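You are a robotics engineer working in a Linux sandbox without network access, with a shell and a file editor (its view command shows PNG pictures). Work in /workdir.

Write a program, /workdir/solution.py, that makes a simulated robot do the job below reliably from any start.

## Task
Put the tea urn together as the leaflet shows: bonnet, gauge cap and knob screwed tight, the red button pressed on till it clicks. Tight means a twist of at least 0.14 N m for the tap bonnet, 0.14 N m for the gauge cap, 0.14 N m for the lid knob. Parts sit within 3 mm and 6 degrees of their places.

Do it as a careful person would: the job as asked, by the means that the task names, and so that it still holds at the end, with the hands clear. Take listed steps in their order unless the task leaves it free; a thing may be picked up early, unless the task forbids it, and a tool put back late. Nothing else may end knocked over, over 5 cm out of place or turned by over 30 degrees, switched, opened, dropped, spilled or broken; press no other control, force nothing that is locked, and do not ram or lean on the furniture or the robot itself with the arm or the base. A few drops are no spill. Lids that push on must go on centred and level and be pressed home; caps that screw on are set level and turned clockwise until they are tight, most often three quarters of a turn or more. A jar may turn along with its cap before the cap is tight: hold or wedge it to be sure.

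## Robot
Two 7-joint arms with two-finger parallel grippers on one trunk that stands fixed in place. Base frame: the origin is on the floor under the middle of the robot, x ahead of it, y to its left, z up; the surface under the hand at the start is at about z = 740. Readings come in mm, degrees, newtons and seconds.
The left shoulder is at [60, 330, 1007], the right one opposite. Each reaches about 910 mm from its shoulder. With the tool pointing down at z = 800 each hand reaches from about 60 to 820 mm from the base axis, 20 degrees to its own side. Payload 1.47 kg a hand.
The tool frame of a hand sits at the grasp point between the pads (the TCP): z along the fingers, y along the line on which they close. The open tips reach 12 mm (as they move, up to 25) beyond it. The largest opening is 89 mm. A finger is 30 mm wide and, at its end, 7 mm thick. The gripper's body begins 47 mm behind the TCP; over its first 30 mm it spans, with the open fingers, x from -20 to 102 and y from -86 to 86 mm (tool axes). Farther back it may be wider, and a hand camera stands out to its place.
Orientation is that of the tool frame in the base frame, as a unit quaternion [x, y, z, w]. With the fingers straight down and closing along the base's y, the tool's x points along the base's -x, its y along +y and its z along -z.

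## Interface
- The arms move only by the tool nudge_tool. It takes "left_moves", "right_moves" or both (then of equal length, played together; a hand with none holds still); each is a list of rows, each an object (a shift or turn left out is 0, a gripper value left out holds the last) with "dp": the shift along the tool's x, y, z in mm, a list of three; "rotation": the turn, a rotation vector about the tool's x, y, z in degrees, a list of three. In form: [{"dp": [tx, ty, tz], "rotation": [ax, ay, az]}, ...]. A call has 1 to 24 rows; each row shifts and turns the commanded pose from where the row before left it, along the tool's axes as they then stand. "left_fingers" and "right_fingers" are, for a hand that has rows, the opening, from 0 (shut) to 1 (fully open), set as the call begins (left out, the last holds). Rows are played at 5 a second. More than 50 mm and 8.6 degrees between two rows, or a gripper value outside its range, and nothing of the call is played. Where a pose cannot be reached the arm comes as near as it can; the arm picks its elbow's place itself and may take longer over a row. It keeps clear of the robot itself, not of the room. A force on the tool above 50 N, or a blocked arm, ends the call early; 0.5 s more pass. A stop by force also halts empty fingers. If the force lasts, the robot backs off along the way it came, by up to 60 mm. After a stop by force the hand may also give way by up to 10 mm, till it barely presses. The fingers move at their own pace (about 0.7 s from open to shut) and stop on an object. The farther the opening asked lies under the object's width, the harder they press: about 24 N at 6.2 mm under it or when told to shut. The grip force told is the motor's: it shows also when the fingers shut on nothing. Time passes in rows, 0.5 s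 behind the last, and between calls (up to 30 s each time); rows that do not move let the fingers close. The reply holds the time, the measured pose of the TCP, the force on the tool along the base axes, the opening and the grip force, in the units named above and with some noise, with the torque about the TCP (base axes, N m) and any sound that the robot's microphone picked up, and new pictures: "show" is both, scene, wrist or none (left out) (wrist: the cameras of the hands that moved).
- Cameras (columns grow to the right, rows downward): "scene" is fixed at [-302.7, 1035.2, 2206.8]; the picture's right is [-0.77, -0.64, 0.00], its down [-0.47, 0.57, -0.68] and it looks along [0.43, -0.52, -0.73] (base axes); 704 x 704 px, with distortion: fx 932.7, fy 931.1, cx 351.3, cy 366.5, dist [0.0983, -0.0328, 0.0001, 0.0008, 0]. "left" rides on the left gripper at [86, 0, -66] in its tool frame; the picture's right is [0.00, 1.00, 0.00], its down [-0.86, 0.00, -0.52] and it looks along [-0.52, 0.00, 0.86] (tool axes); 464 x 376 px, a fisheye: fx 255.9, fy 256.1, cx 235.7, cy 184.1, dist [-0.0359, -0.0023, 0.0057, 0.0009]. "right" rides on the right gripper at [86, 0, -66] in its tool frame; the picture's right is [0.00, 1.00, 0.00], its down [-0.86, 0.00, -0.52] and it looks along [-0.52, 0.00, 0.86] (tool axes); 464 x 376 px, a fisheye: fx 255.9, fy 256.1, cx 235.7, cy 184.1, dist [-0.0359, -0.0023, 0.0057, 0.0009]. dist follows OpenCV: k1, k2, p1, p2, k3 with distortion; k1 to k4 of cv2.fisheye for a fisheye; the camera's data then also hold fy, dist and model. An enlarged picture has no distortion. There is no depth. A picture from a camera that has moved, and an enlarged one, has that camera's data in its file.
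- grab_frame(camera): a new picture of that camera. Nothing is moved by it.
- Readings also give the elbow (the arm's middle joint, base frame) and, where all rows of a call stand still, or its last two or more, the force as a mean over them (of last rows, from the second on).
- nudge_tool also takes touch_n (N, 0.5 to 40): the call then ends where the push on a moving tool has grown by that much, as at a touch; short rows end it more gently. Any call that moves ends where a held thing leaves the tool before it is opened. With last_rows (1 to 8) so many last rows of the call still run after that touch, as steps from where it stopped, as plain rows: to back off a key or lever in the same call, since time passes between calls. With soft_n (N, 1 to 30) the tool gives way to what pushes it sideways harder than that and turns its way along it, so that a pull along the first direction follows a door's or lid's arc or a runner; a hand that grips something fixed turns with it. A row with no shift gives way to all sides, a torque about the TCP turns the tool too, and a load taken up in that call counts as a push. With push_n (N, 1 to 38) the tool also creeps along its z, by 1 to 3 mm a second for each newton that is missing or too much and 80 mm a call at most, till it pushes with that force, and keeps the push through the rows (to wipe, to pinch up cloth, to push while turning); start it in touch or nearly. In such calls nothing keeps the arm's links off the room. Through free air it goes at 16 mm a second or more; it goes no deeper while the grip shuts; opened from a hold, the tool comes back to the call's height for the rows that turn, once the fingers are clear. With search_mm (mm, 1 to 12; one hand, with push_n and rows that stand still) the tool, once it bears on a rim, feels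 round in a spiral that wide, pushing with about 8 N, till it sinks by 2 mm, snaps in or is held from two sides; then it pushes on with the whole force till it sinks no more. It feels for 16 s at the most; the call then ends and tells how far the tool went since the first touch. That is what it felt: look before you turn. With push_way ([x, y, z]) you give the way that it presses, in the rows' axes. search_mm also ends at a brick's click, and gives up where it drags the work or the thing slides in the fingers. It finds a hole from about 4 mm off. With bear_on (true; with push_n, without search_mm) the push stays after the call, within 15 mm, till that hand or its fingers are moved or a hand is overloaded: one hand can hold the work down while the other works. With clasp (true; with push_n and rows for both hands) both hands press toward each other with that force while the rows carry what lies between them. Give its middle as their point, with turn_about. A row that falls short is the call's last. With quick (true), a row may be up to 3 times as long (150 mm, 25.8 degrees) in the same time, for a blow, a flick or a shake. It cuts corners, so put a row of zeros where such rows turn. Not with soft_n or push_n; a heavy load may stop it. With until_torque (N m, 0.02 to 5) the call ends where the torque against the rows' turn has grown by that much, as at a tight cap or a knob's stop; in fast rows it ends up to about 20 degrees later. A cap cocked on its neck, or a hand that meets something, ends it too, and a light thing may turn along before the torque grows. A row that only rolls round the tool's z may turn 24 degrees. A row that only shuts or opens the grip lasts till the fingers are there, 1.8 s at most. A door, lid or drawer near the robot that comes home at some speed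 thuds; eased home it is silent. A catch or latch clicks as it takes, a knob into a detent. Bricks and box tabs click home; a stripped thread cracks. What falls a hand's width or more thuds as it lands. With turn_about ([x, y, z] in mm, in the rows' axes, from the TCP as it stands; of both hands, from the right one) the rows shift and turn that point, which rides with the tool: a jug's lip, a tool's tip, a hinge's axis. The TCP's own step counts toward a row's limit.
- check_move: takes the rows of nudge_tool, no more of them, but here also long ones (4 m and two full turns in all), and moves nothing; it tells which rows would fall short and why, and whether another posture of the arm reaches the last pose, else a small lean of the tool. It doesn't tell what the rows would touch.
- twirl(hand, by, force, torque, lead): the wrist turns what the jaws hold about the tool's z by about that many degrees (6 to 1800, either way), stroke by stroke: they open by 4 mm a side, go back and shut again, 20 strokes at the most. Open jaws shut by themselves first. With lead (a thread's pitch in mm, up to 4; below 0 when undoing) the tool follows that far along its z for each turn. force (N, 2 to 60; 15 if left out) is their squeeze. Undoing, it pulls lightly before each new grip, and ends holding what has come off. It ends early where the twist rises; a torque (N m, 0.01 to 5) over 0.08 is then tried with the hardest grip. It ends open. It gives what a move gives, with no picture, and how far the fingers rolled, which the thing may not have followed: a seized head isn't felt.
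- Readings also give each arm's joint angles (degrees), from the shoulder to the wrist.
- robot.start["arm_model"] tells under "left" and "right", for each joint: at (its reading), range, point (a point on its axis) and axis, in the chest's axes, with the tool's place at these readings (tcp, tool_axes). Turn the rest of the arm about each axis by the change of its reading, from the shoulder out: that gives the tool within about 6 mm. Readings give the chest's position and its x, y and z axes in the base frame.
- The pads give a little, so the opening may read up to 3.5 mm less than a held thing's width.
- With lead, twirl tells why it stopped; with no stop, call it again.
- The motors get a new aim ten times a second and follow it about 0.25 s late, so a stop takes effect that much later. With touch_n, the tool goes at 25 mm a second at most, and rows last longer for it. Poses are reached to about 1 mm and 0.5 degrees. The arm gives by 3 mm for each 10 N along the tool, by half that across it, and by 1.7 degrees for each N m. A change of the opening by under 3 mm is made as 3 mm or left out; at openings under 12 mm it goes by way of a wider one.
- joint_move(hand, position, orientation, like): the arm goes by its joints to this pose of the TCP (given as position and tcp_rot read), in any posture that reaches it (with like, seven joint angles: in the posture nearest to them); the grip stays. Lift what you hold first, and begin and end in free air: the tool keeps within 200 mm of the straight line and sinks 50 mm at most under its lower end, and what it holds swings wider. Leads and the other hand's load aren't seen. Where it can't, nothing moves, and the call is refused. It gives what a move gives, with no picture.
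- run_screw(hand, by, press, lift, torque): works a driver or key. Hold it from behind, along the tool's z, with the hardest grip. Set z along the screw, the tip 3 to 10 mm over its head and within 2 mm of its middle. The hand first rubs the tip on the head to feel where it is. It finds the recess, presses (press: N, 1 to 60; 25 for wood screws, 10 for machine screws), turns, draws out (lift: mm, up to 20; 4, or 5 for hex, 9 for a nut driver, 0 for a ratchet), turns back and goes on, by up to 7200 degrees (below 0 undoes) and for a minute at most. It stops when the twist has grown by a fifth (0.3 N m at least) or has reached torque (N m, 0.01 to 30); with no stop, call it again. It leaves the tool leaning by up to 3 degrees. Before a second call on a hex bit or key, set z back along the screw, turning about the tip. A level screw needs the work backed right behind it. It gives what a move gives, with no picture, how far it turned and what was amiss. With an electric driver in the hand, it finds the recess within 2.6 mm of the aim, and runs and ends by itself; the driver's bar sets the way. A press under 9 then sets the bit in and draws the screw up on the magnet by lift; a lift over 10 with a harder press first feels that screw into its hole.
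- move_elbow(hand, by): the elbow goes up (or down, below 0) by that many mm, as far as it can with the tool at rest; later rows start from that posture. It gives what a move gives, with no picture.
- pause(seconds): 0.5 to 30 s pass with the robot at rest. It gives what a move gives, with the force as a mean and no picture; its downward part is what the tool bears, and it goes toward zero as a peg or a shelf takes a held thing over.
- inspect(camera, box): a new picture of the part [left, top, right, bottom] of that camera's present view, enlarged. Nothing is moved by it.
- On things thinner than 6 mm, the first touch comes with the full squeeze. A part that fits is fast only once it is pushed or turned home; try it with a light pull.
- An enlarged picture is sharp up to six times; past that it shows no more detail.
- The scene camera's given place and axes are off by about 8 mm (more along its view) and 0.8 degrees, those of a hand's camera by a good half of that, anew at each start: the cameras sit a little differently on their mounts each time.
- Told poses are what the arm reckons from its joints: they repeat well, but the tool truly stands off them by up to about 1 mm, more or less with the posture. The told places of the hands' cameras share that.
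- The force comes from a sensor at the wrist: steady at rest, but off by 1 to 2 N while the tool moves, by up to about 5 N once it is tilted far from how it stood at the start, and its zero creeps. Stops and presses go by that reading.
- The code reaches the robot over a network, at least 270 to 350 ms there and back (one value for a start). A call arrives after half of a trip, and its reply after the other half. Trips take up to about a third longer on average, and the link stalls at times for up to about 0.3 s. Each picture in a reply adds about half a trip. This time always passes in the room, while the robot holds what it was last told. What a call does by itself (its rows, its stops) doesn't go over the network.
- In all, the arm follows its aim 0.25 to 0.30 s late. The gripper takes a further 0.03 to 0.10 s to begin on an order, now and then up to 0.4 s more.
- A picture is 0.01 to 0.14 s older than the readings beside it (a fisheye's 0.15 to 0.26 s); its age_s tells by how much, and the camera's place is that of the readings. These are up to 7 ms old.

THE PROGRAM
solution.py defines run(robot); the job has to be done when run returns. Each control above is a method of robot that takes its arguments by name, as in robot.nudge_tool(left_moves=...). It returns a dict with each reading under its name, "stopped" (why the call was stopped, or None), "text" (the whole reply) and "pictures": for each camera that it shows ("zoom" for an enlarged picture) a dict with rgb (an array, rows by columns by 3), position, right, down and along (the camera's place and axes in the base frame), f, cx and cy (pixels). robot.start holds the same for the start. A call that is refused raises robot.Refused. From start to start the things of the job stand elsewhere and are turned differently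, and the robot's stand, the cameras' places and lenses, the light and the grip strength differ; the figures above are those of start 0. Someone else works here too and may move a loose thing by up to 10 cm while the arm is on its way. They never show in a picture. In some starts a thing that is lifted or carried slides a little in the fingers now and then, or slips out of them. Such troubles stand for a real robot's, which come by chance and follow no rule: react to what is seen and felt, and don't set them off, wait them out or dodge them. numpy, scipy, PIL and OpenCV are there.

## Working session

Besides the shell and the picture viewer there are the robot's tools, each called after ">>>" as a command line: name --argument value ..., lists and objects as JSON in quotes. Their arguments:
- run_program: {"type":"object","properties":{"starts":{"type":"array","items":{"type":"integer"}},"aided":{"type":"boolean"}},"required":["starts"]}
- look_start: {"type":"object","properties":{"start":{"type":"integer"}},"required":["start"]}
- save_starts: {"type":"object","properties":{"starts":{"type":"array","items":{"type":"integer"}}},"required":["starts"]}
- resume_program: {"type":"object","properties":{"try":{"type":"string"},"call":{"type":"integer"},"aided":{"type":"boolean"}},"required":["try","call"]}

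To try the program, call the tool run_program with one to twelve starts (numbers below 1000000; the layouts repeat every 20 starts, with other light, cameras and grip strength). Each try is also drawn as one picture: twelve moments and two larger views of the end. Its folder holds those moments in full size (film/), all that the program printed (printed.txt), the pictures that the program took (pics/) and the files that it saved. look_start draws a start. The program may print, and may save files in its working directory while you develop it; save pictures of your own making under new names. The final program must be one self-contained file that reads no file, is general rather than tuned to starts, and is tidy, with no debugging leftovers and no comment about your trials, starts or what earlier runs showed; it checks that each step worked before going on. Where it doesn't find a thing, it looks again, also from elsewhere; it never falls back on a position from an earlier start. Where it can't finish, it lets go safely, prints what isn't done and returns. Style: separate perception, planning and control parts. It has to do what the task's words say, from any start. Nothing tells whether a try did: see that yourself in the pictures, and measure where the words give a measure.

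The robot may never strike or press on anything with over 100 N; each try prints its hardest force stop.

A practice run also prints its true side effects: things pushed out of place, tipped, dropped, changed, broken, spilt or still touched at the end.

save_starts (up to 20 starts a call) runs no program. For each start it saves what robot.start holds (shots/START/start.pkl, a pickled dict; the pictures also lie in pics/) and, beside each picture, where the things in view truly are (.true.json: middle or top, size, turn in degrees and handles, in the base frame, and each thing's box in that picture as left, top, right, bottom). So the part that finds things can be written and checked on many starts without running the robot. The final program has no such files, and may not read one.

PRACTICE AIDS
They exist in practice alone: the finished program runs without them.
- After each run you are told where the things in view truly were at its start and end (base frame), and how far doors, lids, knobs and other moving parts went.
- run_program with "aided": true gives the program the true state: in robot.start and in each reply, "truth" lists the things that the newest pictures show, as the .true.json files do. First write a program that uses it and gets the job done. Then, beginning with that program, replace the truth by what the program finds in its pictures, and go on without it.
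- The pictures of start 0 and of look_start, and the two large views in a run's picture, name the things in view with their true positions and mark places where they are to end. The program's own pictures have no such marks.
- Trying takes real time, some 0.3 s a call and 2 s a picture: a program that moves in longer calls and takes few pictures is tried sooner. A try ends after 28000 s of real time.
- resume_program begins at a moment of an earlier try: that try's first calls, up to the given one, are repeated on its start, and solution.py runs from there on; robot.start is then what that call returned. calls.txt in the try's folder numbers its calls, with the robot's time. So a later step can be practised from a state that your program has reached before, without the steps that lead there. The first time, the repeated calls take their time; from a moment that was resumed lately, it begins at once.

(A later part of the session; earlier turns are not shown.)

```bash
cd /workdir && sed -n 1,290p src/30_planning*
```

```text
# ======================================================================================
# Planning: postures, clearance and grasps
# ======================================================================================

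SAFE = 22.0   # a grasp that costs more than this is near the end of the arm's reach or near other things
PLAY, SIDE_PLAY = 20.0, 11.0   # how much wider the fingers open than a part that stands, and one that has fallen
SIDE_RISE = CARRYING = 60.0   # how high a fallen part is lifted, and how high any part is carried at least


class Arm:
    """The kinematics of one arm, always with the elbow straight up."""

    def __init__(self, start, side):
        model = start["arm_model"][side]
        chest = shift(*start["chest position"])
        chest[:3, :3] = np.array(start["chest axes"], float).T
        self.sign = 1 if side == "left" else -1
        self.home, self.limits = np.array(model["at"]), np.array(model["range"])
        self.points, self.axes = apply(chest, model["point"]), unit(np.array(model["axis"]) @ chest[:3, :3].T)
        self.tool = shift(*apply(chest, model["tcp"]))
        self.tool[:3, :3] = Rotation.from_matrix(chest[:3, :3] @ np.array(model["tool_axes"]).T).as_matrix()
        self.shoulder = self.points[0]

    def forward(self, joints):
        """The tool's pose, and a point on each joint's axis with that axis."""
        turns = Rotation.from_rotvec(self.axes * np.radians(joints - self.home)[:, None]).as_matrix()
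        chain, points, axes = np.eye(4), np.empty((7, 3)), np.empty((7, 3))
        for i, (point, axis, link) in enumerate(zip(self.points, self.axes, turns)):
            points[i], axes[i] = chain[:3, :3] @ point + chain[:3, 3], chain[:3, :3] @ axis
            chain[:3, 3] += chain[:3, :3] @ (point - link @ point)
            chain[:3, :3] = chain[:3, :3] @ link
        return chain @ self.tool, points, axes

    def bearing(self, point):
        return math.degrees(math.atan2(point[1] - self.shoulder[1], point[0] - self.shoulder[0]))

    def solve(self, pose, margin=4.0, bend=0.0):
        """Joint angles for this pose of the tool, or None where it is near a limit or bends the elbow too little."""
        free = [0, 1, 3, 4, 5, 6]
        joints = np.array([-self.sign * self.bearing(place_of(pose)), 5, 0, 95, 0, 85, 0.0])
        tool, _, axes = self.forward(joints)
        joints[6] = math.degrees(math.atan2(np.cross(tool[:3, 0], pose[:3, 0]) @ axes[6], tool[:3, 0] @ pose[:3, 0]))
        for _ in range(25):
            tool, points, axes = self.forward(joints)
            miss = np.r_[(pose - tool)[:3, 3] / 300, cv2.Rodrigues(pose[:3, :3] @ tool[:3, :3].T)[0].ravel()]
            if norm(miss) < 1e-3:
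                joints[6] = wrap(joints[6])
                spare = np.minimum(joints - self.limits[:, 0], self.limits[:, 1] - joints)
                return joints if spare.min() > margin and joints[3] > max(24 + margin, bend) else None
            slopes = np.vstack([np.cross(axes, tool[:3, 3] - points).T / 300, axes.T])[:, free]
            step = np.degrees(np.linalg.solve(slopes.T @ slopes + 1e-3 * np.eye(6), slopes.T @ miss))
            joints[free] += step * min(1.0, 30 / abs(step).max())
        return None

    def arc(self, start, end, count=9):
        """Poses of the tool while the joints go straight from one posture to another."""
        return [self.forward(joints)[0] for joints in np.linspace(start, end, count)]

    def forearm(self, joints):
        """Middles of balls that cover the arm from the elbow to the gripper. The wrist sits in a fork on its outer side."""
        tool, points, axes = self.forward(joints)
        wrist, fork = points[5], 55 * self.sign * axes[5]
        back = axes[4] * np.sign(axes[4] @ (points[3] - wrist))
        corners = [points[3], wrist + 290 * back, wrist + 210 * back, wrist + 130 * back, wrist + 60 * back + fork,
                   wrist + fork, wrist - 0.15 * fork, *apply(tool, [(0, 0, -285), (0, 0, -215)])]
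        return np.vstack([np.linspace(first, last, 3) for first, last in zip(corners, corners[1:])])

    def strain(self, joints):
        """Grows as the arm comes near full stretch or the end of a joint's range, or folds onto its shoulder."""
        spare = np.minimum(joints - self.limits[:, 0], self.limits[:, 1] - joints)
        folded = joints[3] > 162 and abs(joints[4]) > 70
        return float(np.sum(np.maximum(0, 1 - spare / 30) ** 2) * 10 + max(0.0, 55 - joints[3]) / 2
                     + abs(joints[4]) / 15 + 40 * folded)


@dataclass
class Room:
    """What is known to stand where."""
    stand: list                                 # shapes and poses of the robot's own fixed parts
    urn: np.ndarray = None
    holder: np.ndarray = None
    loose: dict = field(default_factory=dict)   # part: pose
    fitted: list = field(default_factory=list)
    clutter: Ground = None                      # things that are no part of the job
    brink: Ground = None                        # the table's edges

    def site(self, part):
        return self.urn @ shift(*part.site)

    def ceiling(self):
        """Above this height the air is free everywhere."""
        return TABLE + 25 + max([270] + [part.site[2] + part.height for part in self.fitted])

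    def fixed(self):
        """Shapes and poses of the urn, of the parts in it, and of the tube's holder."""
        things = [(URN, self.urn), (HOLDER, self.holder), *((part.shape, self.site(part)) for part in self.fitted)]
        return [(shape, pose) for shape, pose in things if pose is not None]

    def blockers(self):
        """What hides the table and the urn's plate from view."""
        return [(BODY, self.urn), *((part.shape, self.site(part)) for part in self.fitted)]

    def things(self, but=None):
        return self.fixed() + [(part.shape, pose) for part, pose in self.loose.items() if part is not but]

    def around(self, point, but=None):
        """The things that may hide this point from a hand's camera."""
        return [(shape, pose) for shape, pose in self.things(but) if norm((place_of(pose) - point)[:2]) < shape.size + 80]

    def ground_at(self, point):
        """The point over this one that lies on the table or on something flat."""
        points = [np.array([*point[:2], TABLE + rise]) for rise in range(14)]
        return next((trial for trial in points if clearance(self.things(), trial[None] + 0.5 * UP, 1.0) > 0), points[0])

    def is_open(self, point):
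        """Whether this point is on the table and clear of the clutter."""
        return min(self.clutter.distance(point[None]), self.brink.distance(point[None]) + 10) > 0

    def crowding(self, points):
        """Grows as these points come near the clutter."""
        low = points[points[:, 2] < TABLE + 290]
        gaps = self.clutter.distance(low) + 0.22 * (low[:, 2] - TABLE)
        return (max(0.0, 45 - gaps.min(initial=45)) / 10) ** 2


def clearance(things, points, enough):
    """How far these points stay from the things; it tells no more than enough."""
    for shape, pose in things:
        near = points[np.linalg.norm(points - pose[:3, 3], axis=1) < shape.size + enough]
        if len(near):
            enough = min(enough, shape.distance(apply(inverse(pose), near)).min())
    return enough


def leeway(arm, room, joints, points, but):
    """How far the forearm and these points of the hand stay from all known things."""
    things = room.things(but)
    return min(clearance(things + room.stand, points, 30.0), clearance(things, arm.forearm(joints), 80.0) - 50)


@dataclass
class Plan:
    """How one hand takes a part and where it lets it go."""
    side: str
    width: float
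    play: float              # by how much the fingers open wider than that as they come down
    in_part: np.ndarray
    grasp: np.ndarray
    release: np.ndarray
    risk: float              # the cost of taking the part
    cost: float
    final: bool = True       # if not, the part is set down on the table, from where it can be taken better

    @property
    def opening(self):
        return min(FULL_OPENING, self.width + self.play)


def is_upright(pose):
    return tilt_of(pose) < 30


def grasp_in_part(part, grip, pitch):
    """The tool's pose in the part's frame. A leaning hand holds it nearer the pads' lower corner."""
    pad = np.clip(pitch / 2.5, -12, 12)
    height = part.floor + (PAD_HALF_WIDTH - 2 - abs(pad)) * math.sin(math.radians(abs(pitch)))
    return shift(*grip, height) @ attitude(0, pitch) @ shift(-pad, 0, -tip_reach(part.width))


def look_height(part):
    """How far above its grasp the hand stops to look at a part."""
    return part.height - part.floor + 22 + 0.6 * part.radius


def start_height(part, pose):
    """From how far above the hand comes straight down to a part at this pose."""
    return look_height(part) if is_upright(pose) else SIDE_RISE


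def hover_pose(part, tool):
    """Where the hand holds a part to look at it and its gates, given the tool's pose with the part at its site."""
    away = unit(-tool[:3, 0] * (1, 1, 0))
    return shift(*(part.hover + part.aside * away)) @ tool


def pose_cost(arm, room, tools, skin, part, margin):
    """The cost of the hand's way through these poses, the lowest first, or None if it can't be done."""
    postures = [arm.solve(tool, 8.0) for tool in (tools[0], *tools[-2:])]
    if any(joints is None or abs(postures[0][6] - joints[6]) > 90 for joints in postures):
        return None
    points = np.vstack([apply(tool, skin) for tool in tools])
    clear = leeway(arm, room, postures[0], points, part)
    if clear < margin:
        return None
    crowding = room.crowding(points) + room.crowding(arm.forearm(postures[0]) - 50 * UP)
    return max(map(arm.strain, postures)) + 60 / clear + abs(postures[0][6]) / 60 + crowding


def cheapest(arm, room, part, in_part, ways, skin, margin):
    """Cost and first pose of the best of these ways from which the hand can also rise with the part."""
    costs = [(pose_cost(arm, room, tools, skin, part, margin), tools) for tools in ways]
    body = np.vstack([skin, apply(inverse(in_part), part.skin)])
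    for cost, tools in sorted((pair for pair in costs if pair[0] is not None), key=lambda pair: pair[0]):
        if way_up(arm, room, tools[-1], body, part):
            return cost, tools[0]
    return None, None


def plan_release(arm, room, part, in_part):
    """The best pose of the tool with the part at its site."""
    skin = hand_shape(part.width + 8).skin(12)
    if part.oblong:
        yaws = [0]
    elif part.site[:2] == TAP:
        yaws = [arm.sign * yaw for yaw in (10, 25, 40)]
    else:
        yaws = range(0, 360, 20)
    tools = [room.site(part) @ turn(z=yaw) @ in_part for yaw in yaws]
    ways = [[*(shift(z=rise) @ tool for rise in np.linspace(part.drop, part.over - part.site[2], 3)), hover_pose(part, tool)]
            for tool in tools]
    return cheapest(arm, room, part, in_part, ways, skin[skin[:, 2] < -20], 0.5)


def plan_pick(arm, room, part, in_part, pose, step=15):
    """The best pose of the tool on the part where it stands at this pose."""
    skin = hand_shape(part.width + PLAY).skin(12)
    tools = [pose @ turn(z=yaw) @ in_part for yaw in range(0, 360, 180 if part.oblong else step)]
    ways = [[shift(z=rise) @ tool for rise in np.linspace(0, look_height(part) + 5, 3)] for tool in tools]
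    return cheapest(arm, room, part, in_part, ways, skin, 4.0)


def grasps(arms, part, pose, pitches):
    """Each hand that is near enough, with each way of holding the part and the cost of choosing these."""
    for (side, arm), pitch, grip in itertools.product(arms.items(), pitches, part.grips):
        beyond = -arm.sign * pose[1, 3]
        if beyond < 230 and norm(place_of(pose) - arm.shoulder) < 950:
            yield side, grasp_in_part(part, grip, pitch), abs(pitch) / (1.5 if part.thread else 3) + max(0.0, beyond) / 15


def plan_direct(arms, room, part, pose):
    """Ways to bring a part from this pose to its site, the best first."""
    plans = []
    for side, in_part, cost in grasps(arms, part, pose, part.pitches):
        risk, grasp = plan_pick(arms[side], room, part, in_part, pose)
        more, release = (None, None) if grasp is None else plan_release(arms[side], room, part, in_part)
        if release is not None:
            plans.append(Plan(side, part.width, PLAY, in_part, grasp, release, risk, risk + cost + more))
    return sorted(plans, key=lambda plan: plan.cost)


def free_places(room, part, radius):
    """Places on the open table with this much room round them, the handiest first."""
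    places = np.array(list(itertools.product(range(280, 700, 20), range(-480, 481, 20), [TABLE])))
    places = places[np.minimum(room.clutter.distance(places) - 25, room.brink.distance(places)) > radius + 15]
    things = room.things(part) + [(URN, room.urn @ shift(z=-200))]
    gaps = [shape.distance(apply(inverse(pose), places + height * UP)) for shape, pose in things for height in (3, 40)]
    spare = np.minimum(np.min(gaps, axis=0) - radius, 90)
    order = np.argsort(0.15 * abs(places[:, 1]) + 0.15 * abs(places[:, 0] - 450) - spare)
    chosen = []
    for place in places[order][spare[order] > 15]:
        if len(chosen) < 14 and all(norm(place - other) > 50 for other in chosen):
            chosen.append(place)
    return chosen


def free_spots(room, part):
    """Poses on the open table at which a part could be stood, the handiest first."""
    yaws = range(0, 180, 30) if part.oblong else (0,)
    return [shift(*place) @ turn(z=yaw) for place in free_places(room, part, part.radius) for yaw in yaws]


def plan_relay(arms, room, part):
    """Ways to set a part down where a hand can take it well, the best first."""
    pose, picks, plans = room.loose[part], [], []
    for side, in_part, cost in grasps(arms, part, pose, (0, 12, 24, 36, -12, -24, -36)):
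        risk, grasp = plan_pick(arms[side], room, part, in_part, pose, 10)
        if grasp is not None:
            picks.append(Plan(side, part.width, PLAY, in_part, grasp, None, risk, risk + cost, final=False))
    for spot in free_spots(room, part) if picks else ():
        if not any(plan.risk < SAFE for plan in plan_direct(arms, room, part, spot)):
            continue
        for pick in picks:
            more, release = plan_pick(arms[pick.side], room, part, pick.in_part, spot)
            if release is not None and more < SAFE:
                plans.append(replace(pick, release=release, cost=pick.cost + more))
        if plans:
            break
    return sorted(plans, key=lambda plan: plan.cost)
```

```bash
cd /workdir && sed -n 291,540p src/30_planning*
```

```text
def side_grasp(part, pose, spin, pitch, tilt):
    """A grasp at the waist for taking a part at this pose and setting it down with this tilt.

    Gives its cost, the tool's pose in the part's frame and the part's pose as it is let go over the origin.
    The less room the table leaves the fingers, the nearer to a corner of the pads the part is held.
    """
    tip, hand = tip_reach(part.girth), hand_shape(part.girth + 1)
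    held = shift(z=part.waist) @ attitude(spin, pitch)
    end = turn(y=math.copysign(tilt, pitch)) @ turn(z=-spin) @ shift(z=-part.height / 2)
    end = shift(z=TABLE - apply(end, part.skin)[:, 2].min()) @ end
    corners = hand.skin(200)
    least = TABLE + np.where(corners[:, 2] > -5, 0.6, 12.0)
    first, last = ((apply(where @ held, corners)[:, 2] - least).min() for where in (pose, end))
    choices = []
    for aside, depth in itertools.product(range(-12, 13, 2), (3, 5, 8, 12)):
        offset = np.array([-aside, 0, depth - tip])
        clear, fall = first + (pose @ held)[2, :3] @ offset, max(0.0, -last - (end @ held)[2, :3] @ offset)
        if clear > 0 and fall < (min(18, part.tipping / 2) if tilt < 60 else 18):
            cost = 0.6 * fall + max(3 - clear, 0) + 12 / depth + 12 / (PAD_HALF_WIDTH - abs(aside))
            choices.append((cost, held @ shift(*offset), shift(z=fall) @ end))
    if choices:
        cost, in_part, end = min(choices, key=lambda choice: choice[0])
        leans = np.array([180 - tilt_of(where @ held) for where in (pose, end)])
        if hand.distance(apply(inverse(in_part), part.skin)).min() > 0:
            return cost + np.sum((leans / 30) ** 2) + (6 * tilt / part.tipping if tilt < 60 else 0), in_part, end
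    return None


def side_grasps(part, pose, tilts):
    """All such grasps in which the pads close along a level line, the cheapest first."""
    pitches = range(25, 50, 10) if part.stands and tilts[0] == 0 else range(-175, 180, 10)
    ways = itertools.product(range(90, 450, 180 if part.oblong else 45), pitches, tilts)
    ways = [(spin, pitch, tilt) for spin, pitch, tilt in ways
            if abs((pose @ attitude(spin))[2, 1]) < 0.25 and (pose @ attitude(spin, pitch))[2, 2] < -0.3]
    return sorted(filter(None, (side_grasp(part, pose, *way) for way in ways)), key=lambda grasp: grasp[0])


def leaning_cost(arm, room, part, tool):
    """The cost of a pose in which the hand may lean low over the table, or None if it can't be taken."""
    skin = hand_shape(part.girth + SIDE_PLAY).skin(12)
    cost = pose_cost(arm, room, [shift(z=rise) @ tool for rise in np.linspace(0, SIDE_RISE, 3)], skin, part, 1.5)
    if cost is None or (tilt_of(tool) < 160 and room.crowding(apply(tool, skin[skin[:, 2] < -30])) > 8):
        return None
    forearm = arm.forearm(arm.solve(tool))
    free = min(clearance(room.stand, forearm[6:], 80.0), forearm[:, 2].min() - TABLE) > 60
    return cost if free and way_up(arm, room, tool, skin, part) else None


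def plan_lay_down(arm, room, part, in_part, end):
    """Where to let a part go on the open table. If it doesn't stand yet, the hand has to be able to go on from there."""
    points = apply(end, part.skin)
    rests = shift(z=TABLE - points[:, 2].min()) @ end
    onward = [grasp for _, grasp, _ in side_grasps(part, rests, (0, part.tipping))[:5]] if 60 < tilt_of(end) < 120 else []
    for place in free_places(room, part, norm(np.ptp(points[:, :2], axis=0)) / 2):
        spots = [shift(*place[:2]) @ turn(z=yaw) for yaw in range(0, 360, 30) if place[1] * arm.sign > -150]
        costs = [(leaning_cost(arm, room, part, spot @ end @ in_part) or SAFE, spot) for spot in spots]
        for cost, spot in sorted((pair for pair in costs if pair[0] < SAFE), key=lambda pair: pair[0]):
            if not onward or any((leaning_cost(arm, room, part, spot @ rests @ grasp) or SAFE) < SAFE for grasp in onward):
                return cost, spot @ end @ in_part
    return None, None


def plan_righting(arms, room, part):
    """Ways to turn a fallen part upright, or else part of the way, or else to lay it where that can be done.

    The tube can't be stood on the table, so it goes to its site in the grasp in which it was turned.
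    """
    pose, plans = room.loose[part], []
    upright = (0,) if part.stands else (0, part.tipping / 2, part.tipping)
    for tilts in [upright, *((tilt,) for tilt in sorted(part.tilts)[1:] if tilt < tilt_of(pose) + 20)]:
        picks, final = [], bool(part.stands) and tilts is upright
        for (cost, in_part, end), (side, arm) in itertools.product(side_grasps(part, pose, tilts), arms.items()):
            risk = leaning_cost(arm, room, part, pose @ in_part) if pose[1, 3] * arm.sign > -230 and len(picks) < 12 else None
            if risk is not None and (risk < SAFE or tilts[0] > tilt_of(pose) - 20):
                picks.append((Plan(side, part.girth, SIDE_PLAY, in_part, pose @ in_part, None, risk, risk + cost, final), end))
        for pick, end in sorted(picks, key=lambda pair: pair[0].cost)[:3]:
            arm = arms[pick.side]
            more, release = plan_release(arm, room, part, pick.in_part) if final else plan_lay_down(arm, room, part, pick.in_part, end)
            if release is not None:
                plans.append(replace(pick, release=release, cost=pick.cost + more))
        if plans:
            break
    return sorted(plans, key=lambda plan: plan.cost)


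def plan_part(arms, room, part):
    """Ways to go on with a part, the best first. One that is awkward to take is first set down elsewhere."""
    if not is_upright(room.loose[part]):
        return plan_righting(arms, room, part)
    plans = plan_direct(arms, room, part, room.loose[part])
    if not part.stands and not any(plan.risk < SAFE for plan in plans):
        relays = plan_relay(arms, room, part)
        plans = sorted(plans + relays, key=lambda plan: plan.risk + (0 if plan.final else 8))
    return plans


def looks_from(arm, room, point, height):
    """Up to three poses at this height from which the hand sees a point on the table well, from sides that lie far apart."""
    skin, choices, looks = hand_shape(FULL_OPENING).skin(20), [], {}
    for yaw, pitch in itertools.product(range(0, 360, 30), (0, 25)):
        tool = shift(*point[:2], TABLE) @ attitude(yaw, pitch) @ shift(z=-height)
        cost = pose_cost(arm, room, [tool], skin, None, 12.0)
        if cost is not None and cost < 1.5 * SAFE and room.crowding(apply(tool, skin)) < 2 and way_up(arm, room, tool, skin):
            choices.append((cost + pitch / 5, yaw, tool))
    for _, yaw, tool in sorted(choices, key=lambda choice: choice[0]):
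        if len(looks) < 3 and all(abs(wrap(yaw - other)) >= 90 for other in looks):
            looks[yaw] = tool
    return sorted(looks.values(), key=lambda tool: arm.solve(tool)[6])


def plan_looks(arms, room, point, height):
    """The hand that sees a point on the table from the most sides, and its poses: higher up where there is too little room."""
    choices = [(side, looks_from(arm, room, point, height + rise)) for rise in (0, 70) for side, arm in
               sorted(arms.items(), key=lambda pair: -point[1] * pair[1].sign) if point[1] * arm.sign > -120]
    return next((choice for choice in choices if len(choice[1]) > 1), max(choices, key=lambda choice: len(choice[1])))


def plan_stroke(arm, room, part, tool, axis):
    """The angles, from this pose, between which the hand can turn about a part that it screws on."""
    skin = hand_shape(part.width + 10).skin(12)
    skin = skin[skin[:, 2] < -20]

    def limit(step):
        angle, joints = 0, arm.solve(tool, 1.0)
        while joints is not None and abs(angle) < 330:
            pose = about(axis, turn(z=angle + step)) @ tool
            ahead = arm.solve(pose, 12.0)
            if ahead is None or abs(ahead - joints).max() > 20:
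                break
            if leeway(arm, room, ahead, apply(shift(z=-part.thread) @ pose, skin), part) < 3:
                break
            angle, joints = angle + step, ahead
        return angle

    return limit(5), limit(-5)


def foot_pose(facing, point, height, fulcrum=None):
    """A part's pose with its foot at this height over a point: upright, or on the line to a fulcrum."""
    pose = shift(*point[:2], TABLE + height) @ turn(z=facing)
    if fulcrum is None:
        return pose
    lean = turn(*np.degrees(np.cross(UP, unit(fulcrum - point))))
    return about(point, lean) @ pose


def descent(first, last, marks):
    """Heights on the way down: in short steps near the marks, where a touch is likely."""
    heights = [first]
    while heights[-1] > last:
        near = any(-3 < heights[-1] - mark < 8 for mark in marks)
        heights.append(max(last, heights[-1] - (1.0 if near else 4.0)))
    return heights


# Where to try when a part comes down on an edge. Pictures are least sure along x, the way to the camera.
PECKS = [(0, 0), (-1, 0), (1, 0), (-0.5, -0.9), (0.5, 0.9), (-0.5, 0.9), (0.5, -0.9), (-2, 0), (2, 0),
         (1.5, 0.9), (-1.5, -0.9), (1.5, -0.9), (-1.5, 0.9), (0, 1.8), (0, -1.8)]
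SIDE_PECKS = [(0, 0), (0, 1), (0, -1), (0, 2), (0, -2), (0, 3), (0, -3)]


def way_up(arm, room, pose, body, but=None, bend=31.0):
    """Poses from this one to above the ceiling: straight up, and sideways where the arm's reach ends."""
    way = [pose]
    need = room.ceiling() - apply(pose, body)[:, 2].min()
    if need <= 0:
        return way
    if arm.solve(shift(z=need) @ pose, 1.0, bend) is not None:
        return [pose, shift(z=need) @ pose]
    for rise in np.diff(spaced(0, need, 30)):
        choices = []
        for aside in 0, 15, 30, 50:
            for row in circle(aside, rise, step=aside / 2)[:, :3] if aside else [rise * UP]:
                trial = shift(*row) @ way[-1]
                joints = arm.solve(trial, 1.0, bend)
                if joints is not None:
                    points = np.vstack([apply(blend(way[-1], trial, share), body) for share in (0.5, 1)])
                    choices.append((leeway(arm, room, joints, points, but) - room.crowding(points), trial))
            if choices and max(clear for clear, _ in choices) > 8:
                break
        else:
            return None
        way.append(max(choices, key=lambda choice: choice[0] + arm.solve(choice[1], 1.0)[3] / 2)[1])
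    return way


def way_across(arm, room, first, last, body, depth=0):
    """Joint moves between two poses above the ceiling, with stops where one move would stray."""
    start, end = arm.solve(first, 1.0), arm.solve(last, 1.0)
    if start is not None and end is not None and depth < 2:
        poses = arm.arc(start, end)
        sag = room.ceiling() - min(apply(pose, body)[:, 2].min() for pose in poses)
        if sag > 10 or norm((poses[4] - blend(first, last, 0.5))[:3, 3]) > 120:
            halfway = way_up(arm, room, poses[4], body)
            if halfway:
                return (way_across(arm, room, first, halfway[-1], body, depth + 1)
                        + way_across(arm, room, halfway[-1], last, body, depth + 1))
    return [(last, end)]


def plan_route(arm, room, here, goal, body):
    """The way to a goal: poses up to the free air, joint moves across it, and poses down again."""
    up, down = (way_up(arm, room, pose, body) or way_up(arm, room, pose, body, bend=0.0) for pose in (here, goal))
    if up is None or down is None or arm.solve(goal, 1.0) is None:
        return None
    across = way_across(arm, room, up[-1], down[-1], body) if mismatch(up[-1], down[-1]) > 0.1 else []
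    return up[1:], across, down[-2::-1]


def least_height(room, points, margin):
    """How low over the table these points can come down from the ceiling, keeping this margin."""
    things, height = room.things() + room.stand, room.ceiling() - TABLE
    points = points + (TABLE - points[:, 2].min()) * UP
    for lower in spaced(height, CARRYING, 20)[1:]:
        if clearance(things, points + lower * UP, margin) < margin or room.crowding(points + lower * UP):
            break
        height = lower
    return height


def plan_carry(arm, room, here, goal, body):
    """Poses that take a part to a goal no higher than the things on the way ask for, or None if the arm can't follow them."""
    start, end = arm.solve(here, 1.0), arm.solve(goal, 1.0)
    if start is None or end is None:
        return None
    way = arm.arc(start, end, 3 + int(mismatch(here, goal) / 15))
    clouds = np.array([apply(pose, body) for pose in way])
    gone = np.r_[0, np.cumsum(np.linalg.norm(np.diff(clouds[..., :2], axis=0), axis=2).max(axis=1))]
    lows = clouds[..., 2].min(axis=1) - TABLE
    margins = np.minimum(25, 2 + 0.25 * np.minimum(gone, gone[-1] - gone))
    needs = np.array([lows[0], *map(least_height, itertools.repeat(room), clouds[1:-1], margins[1:-1]), lows[-1]])
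    heights = np.max(needs - 1.5 * np.maximum(abs(gone[:, None] - gone) - 25, 0), axis=1)
    way = [shift(z=height - low) @ pose for pose, height, low in zip(way, heights, lows)]
    postures = [arm.solve(pose, 1.0, 31.0) for pose in way]
    if any(joints is None or clearance(room.things(), arm.forearm(joints), 80.0) < 55 for joints in postures):
        return None
    return [*way, goal]


def within_reach(arm, pose):
    """This pose, drawn towards the shoulder as far as the arm needs it to be."""
    inward = unit((arm.shoulder - place_of(pose)) * (1, 1, 0))
    trials = (shift(*(way * inward)) @ pose for way in range(0, 200, 15))
    return next((trial for trial in trials if arm.solve(trial) is not None), None)
```

```bash
cd /workdir && cat src/40_control* src/45_grip*
```

```text
# ======================================================================================
# Control: one hand with its camera
# ======================================================================================

GIVE = np.array([0.15, 0.15, 0.33])   # mm by which an arm that points down gives for each newton


class Trouble(Exception):
    """A step did not work out; the text says what was seen or felt."""


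class Impasse(Exception):
    """There is no safe way to go on."""


class Hand:
    """Moves one arm and keeps its latest readings."""

    def __init__(self, robot, side):
        self.robot, self.side, self.arm = robot, side, Arm(robot.start, side)
        self.sounds = []
        self.read(robot.start)
        self.aim = self.pose
        self.mount = np.eye(4)
        picture = robot.start["pictures"][side]
        self.lens = View(picture, picture["position"], self.mount)
        self.camera = inverse(self.pose) @ self.lens.told

    def read(self, reply):
        def reading(name):
            return np.array(reply[f"{self.side}_{name}"], float)

        self.pose = shift(*reading("position"))
        self.pose[:3, :3] = Rotation.from_quat(reading("tcp_rot")).as_matrix()
        self.force, self.moment, self.joints = reading("contact_force"), reading("moment"), reading("joint angles")
        self.gap, self.squeeze = float(reading("finger_gap")), float(reading("finger_force"))
        self.stopped = reply["stopped"]
        self.sounds += [line for line in reply["text"].splitlines() if line.startswith("heard")]

    @property
    def falls_short(self):
        return mismatch(self.aim, self.pose) > 1.8 + 0.4 * norm(self.force)

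    def call(self, control, **arguments):
        try:
            return getattr(self.robot, control)(**arguments)
        except self.robot.Refused as refusal:
            raise Trouble(f"the robot refused {control}: {refusal}") from refusal

    def play(self, poses, opening=None, **options):
        """Goes through the poses, a row each. Tells whether something stopped it."""
        if opening is not None:
            options[f"{self.side}_fingers"] = float(np.clip(opening / FULL_OPENING, 0, 1))
        for first in range(0, len(poses), 24):
            path = [self.aim, *poses[first:first + 24]]
            steps = [inverse(before) @ after for before, after in zip(path, path[1:])]
            rows = [{"dp": place_of(step).tolist(), "rotation": rotation_of(step).tolist()} for step in steps]
            self.read(self.call("nudge_tool", **{f"{self.side}_moves": rows}, **options))
            self.aim = path[-1]
            if self.stopped:
                between = [blend(*pair, share) for pair in zip(path, path[1:]) for share in np.linspace(0, 1, 11)]
                self.aim = min(between, key=lambda pose: mismatch(pose, self.pose))
            elif self.falls_short:
                self.rest()
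            if self.falls_short:
                self.aim = self.pose
            if self.stopped and "left the tool" in self.stopped:
                raise Trouble("it slipped out of the fingers")
            if self.stopped:
                return True
        return False

    def glide(self, poses, opening=None, **options):
        """Goes through poses at which nothing should be in the way."""
        if self.play(poses, opening, **options):
            raise Trouble(f"the {self.side} hand was stopped: {self.stopped}")

    def move(self, target, step=45.0, opening=None):
        """Goes straight through free air."""
        for _ in range(3):
            self.glide(line(self.aim, target, step), opening)
            if mismatch(target, self.aim) < 0.1:
                return
        raise Trouble(f"the {self.side} hand can't reach its pose")

    def feel(self, target, force=3.0, step=1.0):
        """Creeps towards a pose. Tells whether it touched something on the way."""
        return self.play(line(self.aim, target, step), touch_n=force)

    def probe(self, poses, force=3.5):
        """Follows the poses until something is in the way. A touch counts once it is felt twice at the same place."""
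        touch = None
        while poses and self.play(poses, touch_n=force):
            if touch is not None and mismatch(touch, self.pose) < 0.8:
                return True
            touch, left = self.pose, mismatch(self.aim, poses[-1])
            poses = [pose for pose in poses if mismatch(pose, poses[-1]) < left - 0.3]
            poses[:1] = line(self.aim, poses[0], 1.0) if poses else []
        return False

    def sink_to(self, target, slow):
        """Comes down to a pose, slowly for the last stretch, unless something is in the way."""
        near = shift(z=slow) @ target
        self.probe(line(self.aim, near, 4) + line(near, target, 1.0), 4.0)

    def feel_for_hole(self, width, force=8.0):
        """Bears down and feels round in a spiral until the held thing sinks."""
        down = (self.aim[:3, :3].T @ -UP).tolist()
        reply = self.call("nudge_tool", **{f"{self.side}_moves": [{"dp": [0, 0, 0]}] * 2}, push_n=force, search_mm=width, push_way=down)
        self.read(reply)
        self.aim = shift(*-self.force * GIVE) @ self.pose
        log('   searched', place_of(self.pose), self.force, reply['text'][-300:].replace('\n', ' / '))
        self.play([shift(z=0.3) @ self.pose])

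    def swing(self, target, joints):
        """Goes by the joints. Where the robot finds no such way, the tool follows the same arc row by row."""
        try:
            self.read(self.robot.joint_move(hand=self.side, position=place_of(target).tolist(), like=joints.tolist(),
                                            orientation=Rotation.from_matrix(target[:3, :3]).as_quat().tolist()))
        except self.robot.Refused:
            log('   refused', self.joints, joints, place_of(target), yaw_of(target))
            arc = [self.aim, *self.arm.arc(self.joints, joints)[1:-1], target]
            self.glide(retrace(arc, 45))
            return self.move(target)
        self.aim = self.pose if self.stopped else target
        if self.stopped:
            raise Trouble(f"the {self.side} arm was stopped: {self.stopped}")

    def set_fingers(self, opening):
        self.play([self.aim], opening)

    def twist(self, axis):
        """The torque that works against a clockwise turn about the upright through this point."""
        return float((self.moment + np.cross((place_of(self.pose) - axis) / 1000, self.force))[2])

    def rest(self, seconds=0.5):
        self.read(self.call("pause", seconds=seconds))

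    def frame(self):
        return self.view(self.call("grab_frame", camera=self.side), self.side)

    def close_up(self, points, margin=8):
        """An enlarged picture around these points."""
        pixels = self.lens.pixels(apply(inverse(self.pose @ self.camera @ self.mount), points))
        size = np.array(self.lens.rgb.shape[1::-1])
        low, high = np.clip(pixels.min(axis=0), 0, size), np.clip(pixels.max(axis=0), 0, size)
        half = np.clip((high - low).max() / 2 + margin, 58, size.min() / 2 - 1)
        middle = np.clip((low + high) / 2, half, size - half)
        box = [float(value) for value in (*(middle - half), *(middle + half))]
        return self.view(self.call("inspect", camera=self.side, box=box), "zoom")

    def view(self, reply, name):
        if f"{self.side}_position" in reply:
            self.read(reply)
        place = place_of(self.pose @ self.camera)
        return View(reply["pictures"][name], place, self.mount, [(gripper_shape(self.gap), self.pose)])

    def rise_to(self, height):
        if height > self.aim[2, 3] + 1:
            self.move(shift(z=height - self.aim[2, 3]) @ self.aim, 15)

    def travel(self, room, goal, load=None, opening=None):
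        """Goes up, across at a safe height and down again to the goal."""
        route = plan_route(self.arm, room, self.aim, goal, self.body(load))
        if route is None:
            raise Trouble(f"the {self.side} hand has no free way")
        up, across, down = route
        for pose in up:
            self.move(pose)
        for pose, joints in across:
            self.swing(pose, joints)
        for pose in down:
            self.move(pose, opening=opening)
        if opening is not None and abs(self.gap - opening) > 3:
            self.set_fingers(opening)

    def carry(self, room, goal, load):
        """Takes a part to a goal gently and low over the table, or by the high way where that can't be done."""
        way = plan_carry(self.arm, room, self.aim, goal, self.body(load))
        if way is not None:
            self.play(retrace([self.aim, *way], 25))
        log('   carried', way and ['%.0f' % (apply(pose, self.body(load))[:, 2].min() - TABLE) for pose in way[::3]], self.stopped, self.joints - self.arm.solve(self.aim, 0.0) if self.arm.solve(self.aim, 0.0) is not None else None)
        if mismatch(self.aim, goal) > 0.1:
            self.travel(room, goal, load)

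    def body(self, load=None):
        """Points all over the hand and what it holds, in the tool frame."""
        skin = hand_shape(self.gap).skin(20)
        return skin if load is None else np.vstack([skin, load])


class Grip:
    """A hand that holds a part, and what it can do with it."""

    def __init__(self, hand, part, held, width):
        self.hand, self.part, self.held, self.width = hand, part, held, width

    @property
    def pose(self):
        return self.hand.pose @ self.held

    @property
    def foot(self):
        return self.pose[2, 3] - TABLE

    @property
    def load(self):
        return apply(self.held, self.part.skin)

    @property
    def holds(self):
        return max(self.width - 4, 3.2) < self.hand.gap < self.width + 2.5 and self.hand.squeeze > 8

    def make_sure(self):
        if not self.holds:
            raise Trouble(f"the fingers don't hold the {self.part.name}: they stand at {self.hand.gap} mm")

    def tool_for(self, pose):
        return pose @ inverse(self.held)

    def let_go(self, play=8.0):
        self.hand.set_fingers(self.width + play)

    def pass_gate(self, facing, point, rest, end, fulcrum=None):
        """Lowers the part past a point, towards the height of the end. Where it meets an edge, it tries beside it."""
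        hand, level, touches = self.hand, point[2] - TABLE, []
        through = level - min(4.0, (level - rest) / 2)
        for count, peck in enumerate(SIDE_PECKS if self.part.oblong else PECKS):
            aim = point + apply(turn(z=facing), (*peck, 0))
            path = [self.tool_for(foot_pose(facing, aim, height, fulcrum)) for height in descent(level + 3, end, (level, rest))]
            hand.probe(line(hand.aim, path[0], 4) + path[1:])
            log('   gate', level, peck, bool(hand.stopped), place_of(self.pose) - (0, 0, TABLE), hand.force)
            self.make_sure()
            touches.append(self.foot)
            if self.part.thread and self.foot > through and count % 5 == 0:
                hand.feel_for_hole(3 + count // 5)
                aim[:2] = self.pose[:2, 3]
                if self.foot < max(touches) - 1.6:
                    hand.probe(line(hand.aim, shift(z=end - self.foot) @ hand.aim, 1.0))
                log('   sunk', place_of(self.pose) - (0, 0, TABLE), hand.force)
            if self.foot < through or self.foot < min(max(touches) - 1.6, rest + 2):
                return aim
            hand.move(shift(z=max(level + 3 - self.foot, 2)) @ hand.aim)
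        raise Trouble(f"the {self.part.name} meets something {min(touches):.0f} mm above the table")

    def lower(self, facing, points):
        """Lowers the part through all its gates, which lie at these points, until it rests."""
        part, last = self.part, None
        ends = [gate.level + 3 for gate in part.gates[1:]] + [part.rest - (0 if part.drop else 6)]
        for point, end in zip(points, ends):
            last = self.pass_gate(facing, point, part.rest, end, last if last is not None and last[2] - point[2] > 60 else None)

    def hinge_in(self, facing, point):
        """Lowers the near end into a tray, draws it against the tray's near wall and then lets the far end down."""
        hand, ahead, depth = self.hand, turn(z=facing)[:3, 0], point[2] - TABLE - 6
        tipped = Grip(hand, self.part, self.held @ about((self.part.skin[:, 0].min(), 0, 0), turn(y=7)), self.width)
        inside = tipped.pass_gate(facing, point + 3.5 * ahead, self.part.rest, depth)
        drawn = foot_pose(facing, inside - 6.5 * ahead, depth)
        hand.probe(line(hand.aim, tipped.tool_for(drawn), 1.5))
        hand.probe(line(hand.aim, self.tool_for(drawn), 1.5, 1.0))
        hand.probe(line(hand.aim, shift(z=self.part.rest - 6 - self.foot) @ hand.aim, 1.0))
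        log('   hinged', place_of(self.pose) - (0, 0, TABLE), hand.force)

    def slide_to(self, site):
        """Slides the part ahead until it meets its stop, which has to be at its site."""
        ahead = site[:3, 0]
        way, lifted = (place_of(site) - place_of(self.pose)) @ ahead + 8, shift(z=1) @ self.hand.aim
        met = self.hand.probe([lifted, *line(lifted, shift(*way * ahead) @ lifted, 1.0)])
        log('   slid', met, place_of(inverse(site) @ self.pose), self.hand.force)
        if not met or (place_of(site) - place_of(self.pose)) @ ahead > 2.5:
            raise Trouble(f"the {self.part.name} doesn't meet its stop where it should")
        self.hand.move(shift(*-ahead) @ self.hand.aim)

    def press(self, force):
        self.hand.feel(shift(z=-3 - force / 3) @ self.hand.aim, force, 0.5)
        log('   pressed', force, self.foot, self.hand.force, self.hand.sounds)
        self.hand.play([self.hand.pose])

    def is_fast(self):
        """Tries the part with a light pull."""
        start = self.hand.aim
        fast = self.hand.feel(shift(z=5) @ start, 4.0)
        log('   pull', fast, self.foot, self.hand.force)
        self.hand.feel(start, 4.0)
        return fast

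    def snap_on(self):
        """Presses the part down, harder each time, until it is heard to click."""
        for force in 16, 22, 30:
            if any("snap" in sound or "click" in sound for sound in self.hand.sounds):
                return
            self.press(force)
        if not self.is_fast():
            raise Trouble(f"the {self.part.name} doesn't click on")


class Screwing:
    """Turns a part that is held on its seat clockwise, stroke by stroke, until it is tight."""

    TIGHT = 0.21    # N m, with a margin over what is asked
    BEARING = 4.0   # N with which the hand bears on the part while that turns freely

    def __init__(self, grip, room):
        self.grip, self.hand, self.part = grip, grip.hand, grip.part
        self.axis, self.base = place_of(grip.pose), grip.hand.aim
        self.first, self.last = plan_stroke(self.hand.arm, room, self.part, self.base, self.axis)
        self.angle = self.sunk = self.turned = 0.0
        self.free_run = 360 * (self.part.thread - 1.3) / self.part.lead
        log('   window', self.first, self.last)

    def tool(self, angle, depth):
        return shift(z=-depth) @ about(self.axis, turn(z=angle)) @ self.base

    def go(self, angles, depth, **options):
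        """Turns through these angles, following the thread down from this depth."""
        poses = [self.tool(angle, depth + self.part.lead * (self.start - angle) / 360) for angle in angles]
        stopped = self.hand.play(poses, **options)
        reached = min(spaced(self.angle, angles[-1], 0.5), key=lambda angle: mismatch(self.tool(angle, depth), self.hand.aim))
        reached = reached if stopped else angles[-1]
        self.turned += self.angle - reached
        self.angle = reached
        return stopped

    def wring(self):
        """Turns on in small steps under the part's full push. Tells whether the twist came to be tight."""
        hand, depth = self.hand, GIVE[2] * self.part.push
        for step in range(12):
            self.go([self.angle - 1.5, self.angle - 3], self.sunk + depth)
            twist, push = hand.twist(self.axis) - self.idle_twist, hand.force[2] - self.idle_push
            log('   step', self.angle, 'tw %.3f' % twist, hand.force, 'z %.1f' % self.grip.foot)
            if twist > self.TIGHT or (step > 2 and twist < 0.1) or self.angle < self.last - 8:
                return twist > self.TIGHT
            depth += np.clip(0.5 * GIVE[2] * (self.part.push - push), -1, 0.4)
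        return False

    def stroke(self):
        """Turns as far as the hand can. Tells whether the part is tight."""
        hand, height = self.hand, self.hand.pose[2, 3]
        self.start, self.idle_twist, self.idle_push = self.angle, hand.twist(self.axis), hand.force[2]
        for _ in range(4):
            spare = max(0.0, self.free_run - self.turned)
            brisk = max(self.angle - spare, self.last) if tilt_of(self.base) > 175 else self.angle
            push = self.BEARING if spare > self.angle - self.last else self.part.push
            stopped = self.go([*spaced(self.angle, brisk, 18)[:-1], *spaced(brisk, self.last, 8.4)], self.sunk + GIVE[2] * push,
                              until_torque=0.13, quick=bool(brisk < self.angle))
            log('   stroke', stopped, self.angle, self.turned, 'z %.1f' % (hand.pose[2, 3] - height), 'tw %.3f %.3f' % (self.idle_twist, hand.twist(self.axis)), hand.force)
            if (stopped or hand.twist(self.axis) - self.idle_twist > 0.1) and self.wring():
                hand.play([hand.pose])
                return True
            if self.angle < self.last + 5:
                break
        self.sunk = min(self.sunk + height - hand.pose[2, 3], self.part.thread)
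        return False

    def regrip(self):
        """Lets go, turns back and takes hold again."""
        hand = self.hand
        hand.play([self.tool(self.angle, self.sunk)], self.part.width + 9)
        hand.glide([self.tool(angle, self.sunk) for angle in spaced(self.angle, self.first, 24)], quick=True)
        self.angle = self.first
        hand.set_fingers(0)
        log('   regrip', hand.gap, 'sunk %.2f' % self.sunk, hand.force)
        self.grip.make_sure()

    def run(self):
        while not self.stroke():
            if self.turned > self.free_run + 1200:
                raise Trouble(f"the {self.part.name} doesn't get tight")
            self.regrip()
```

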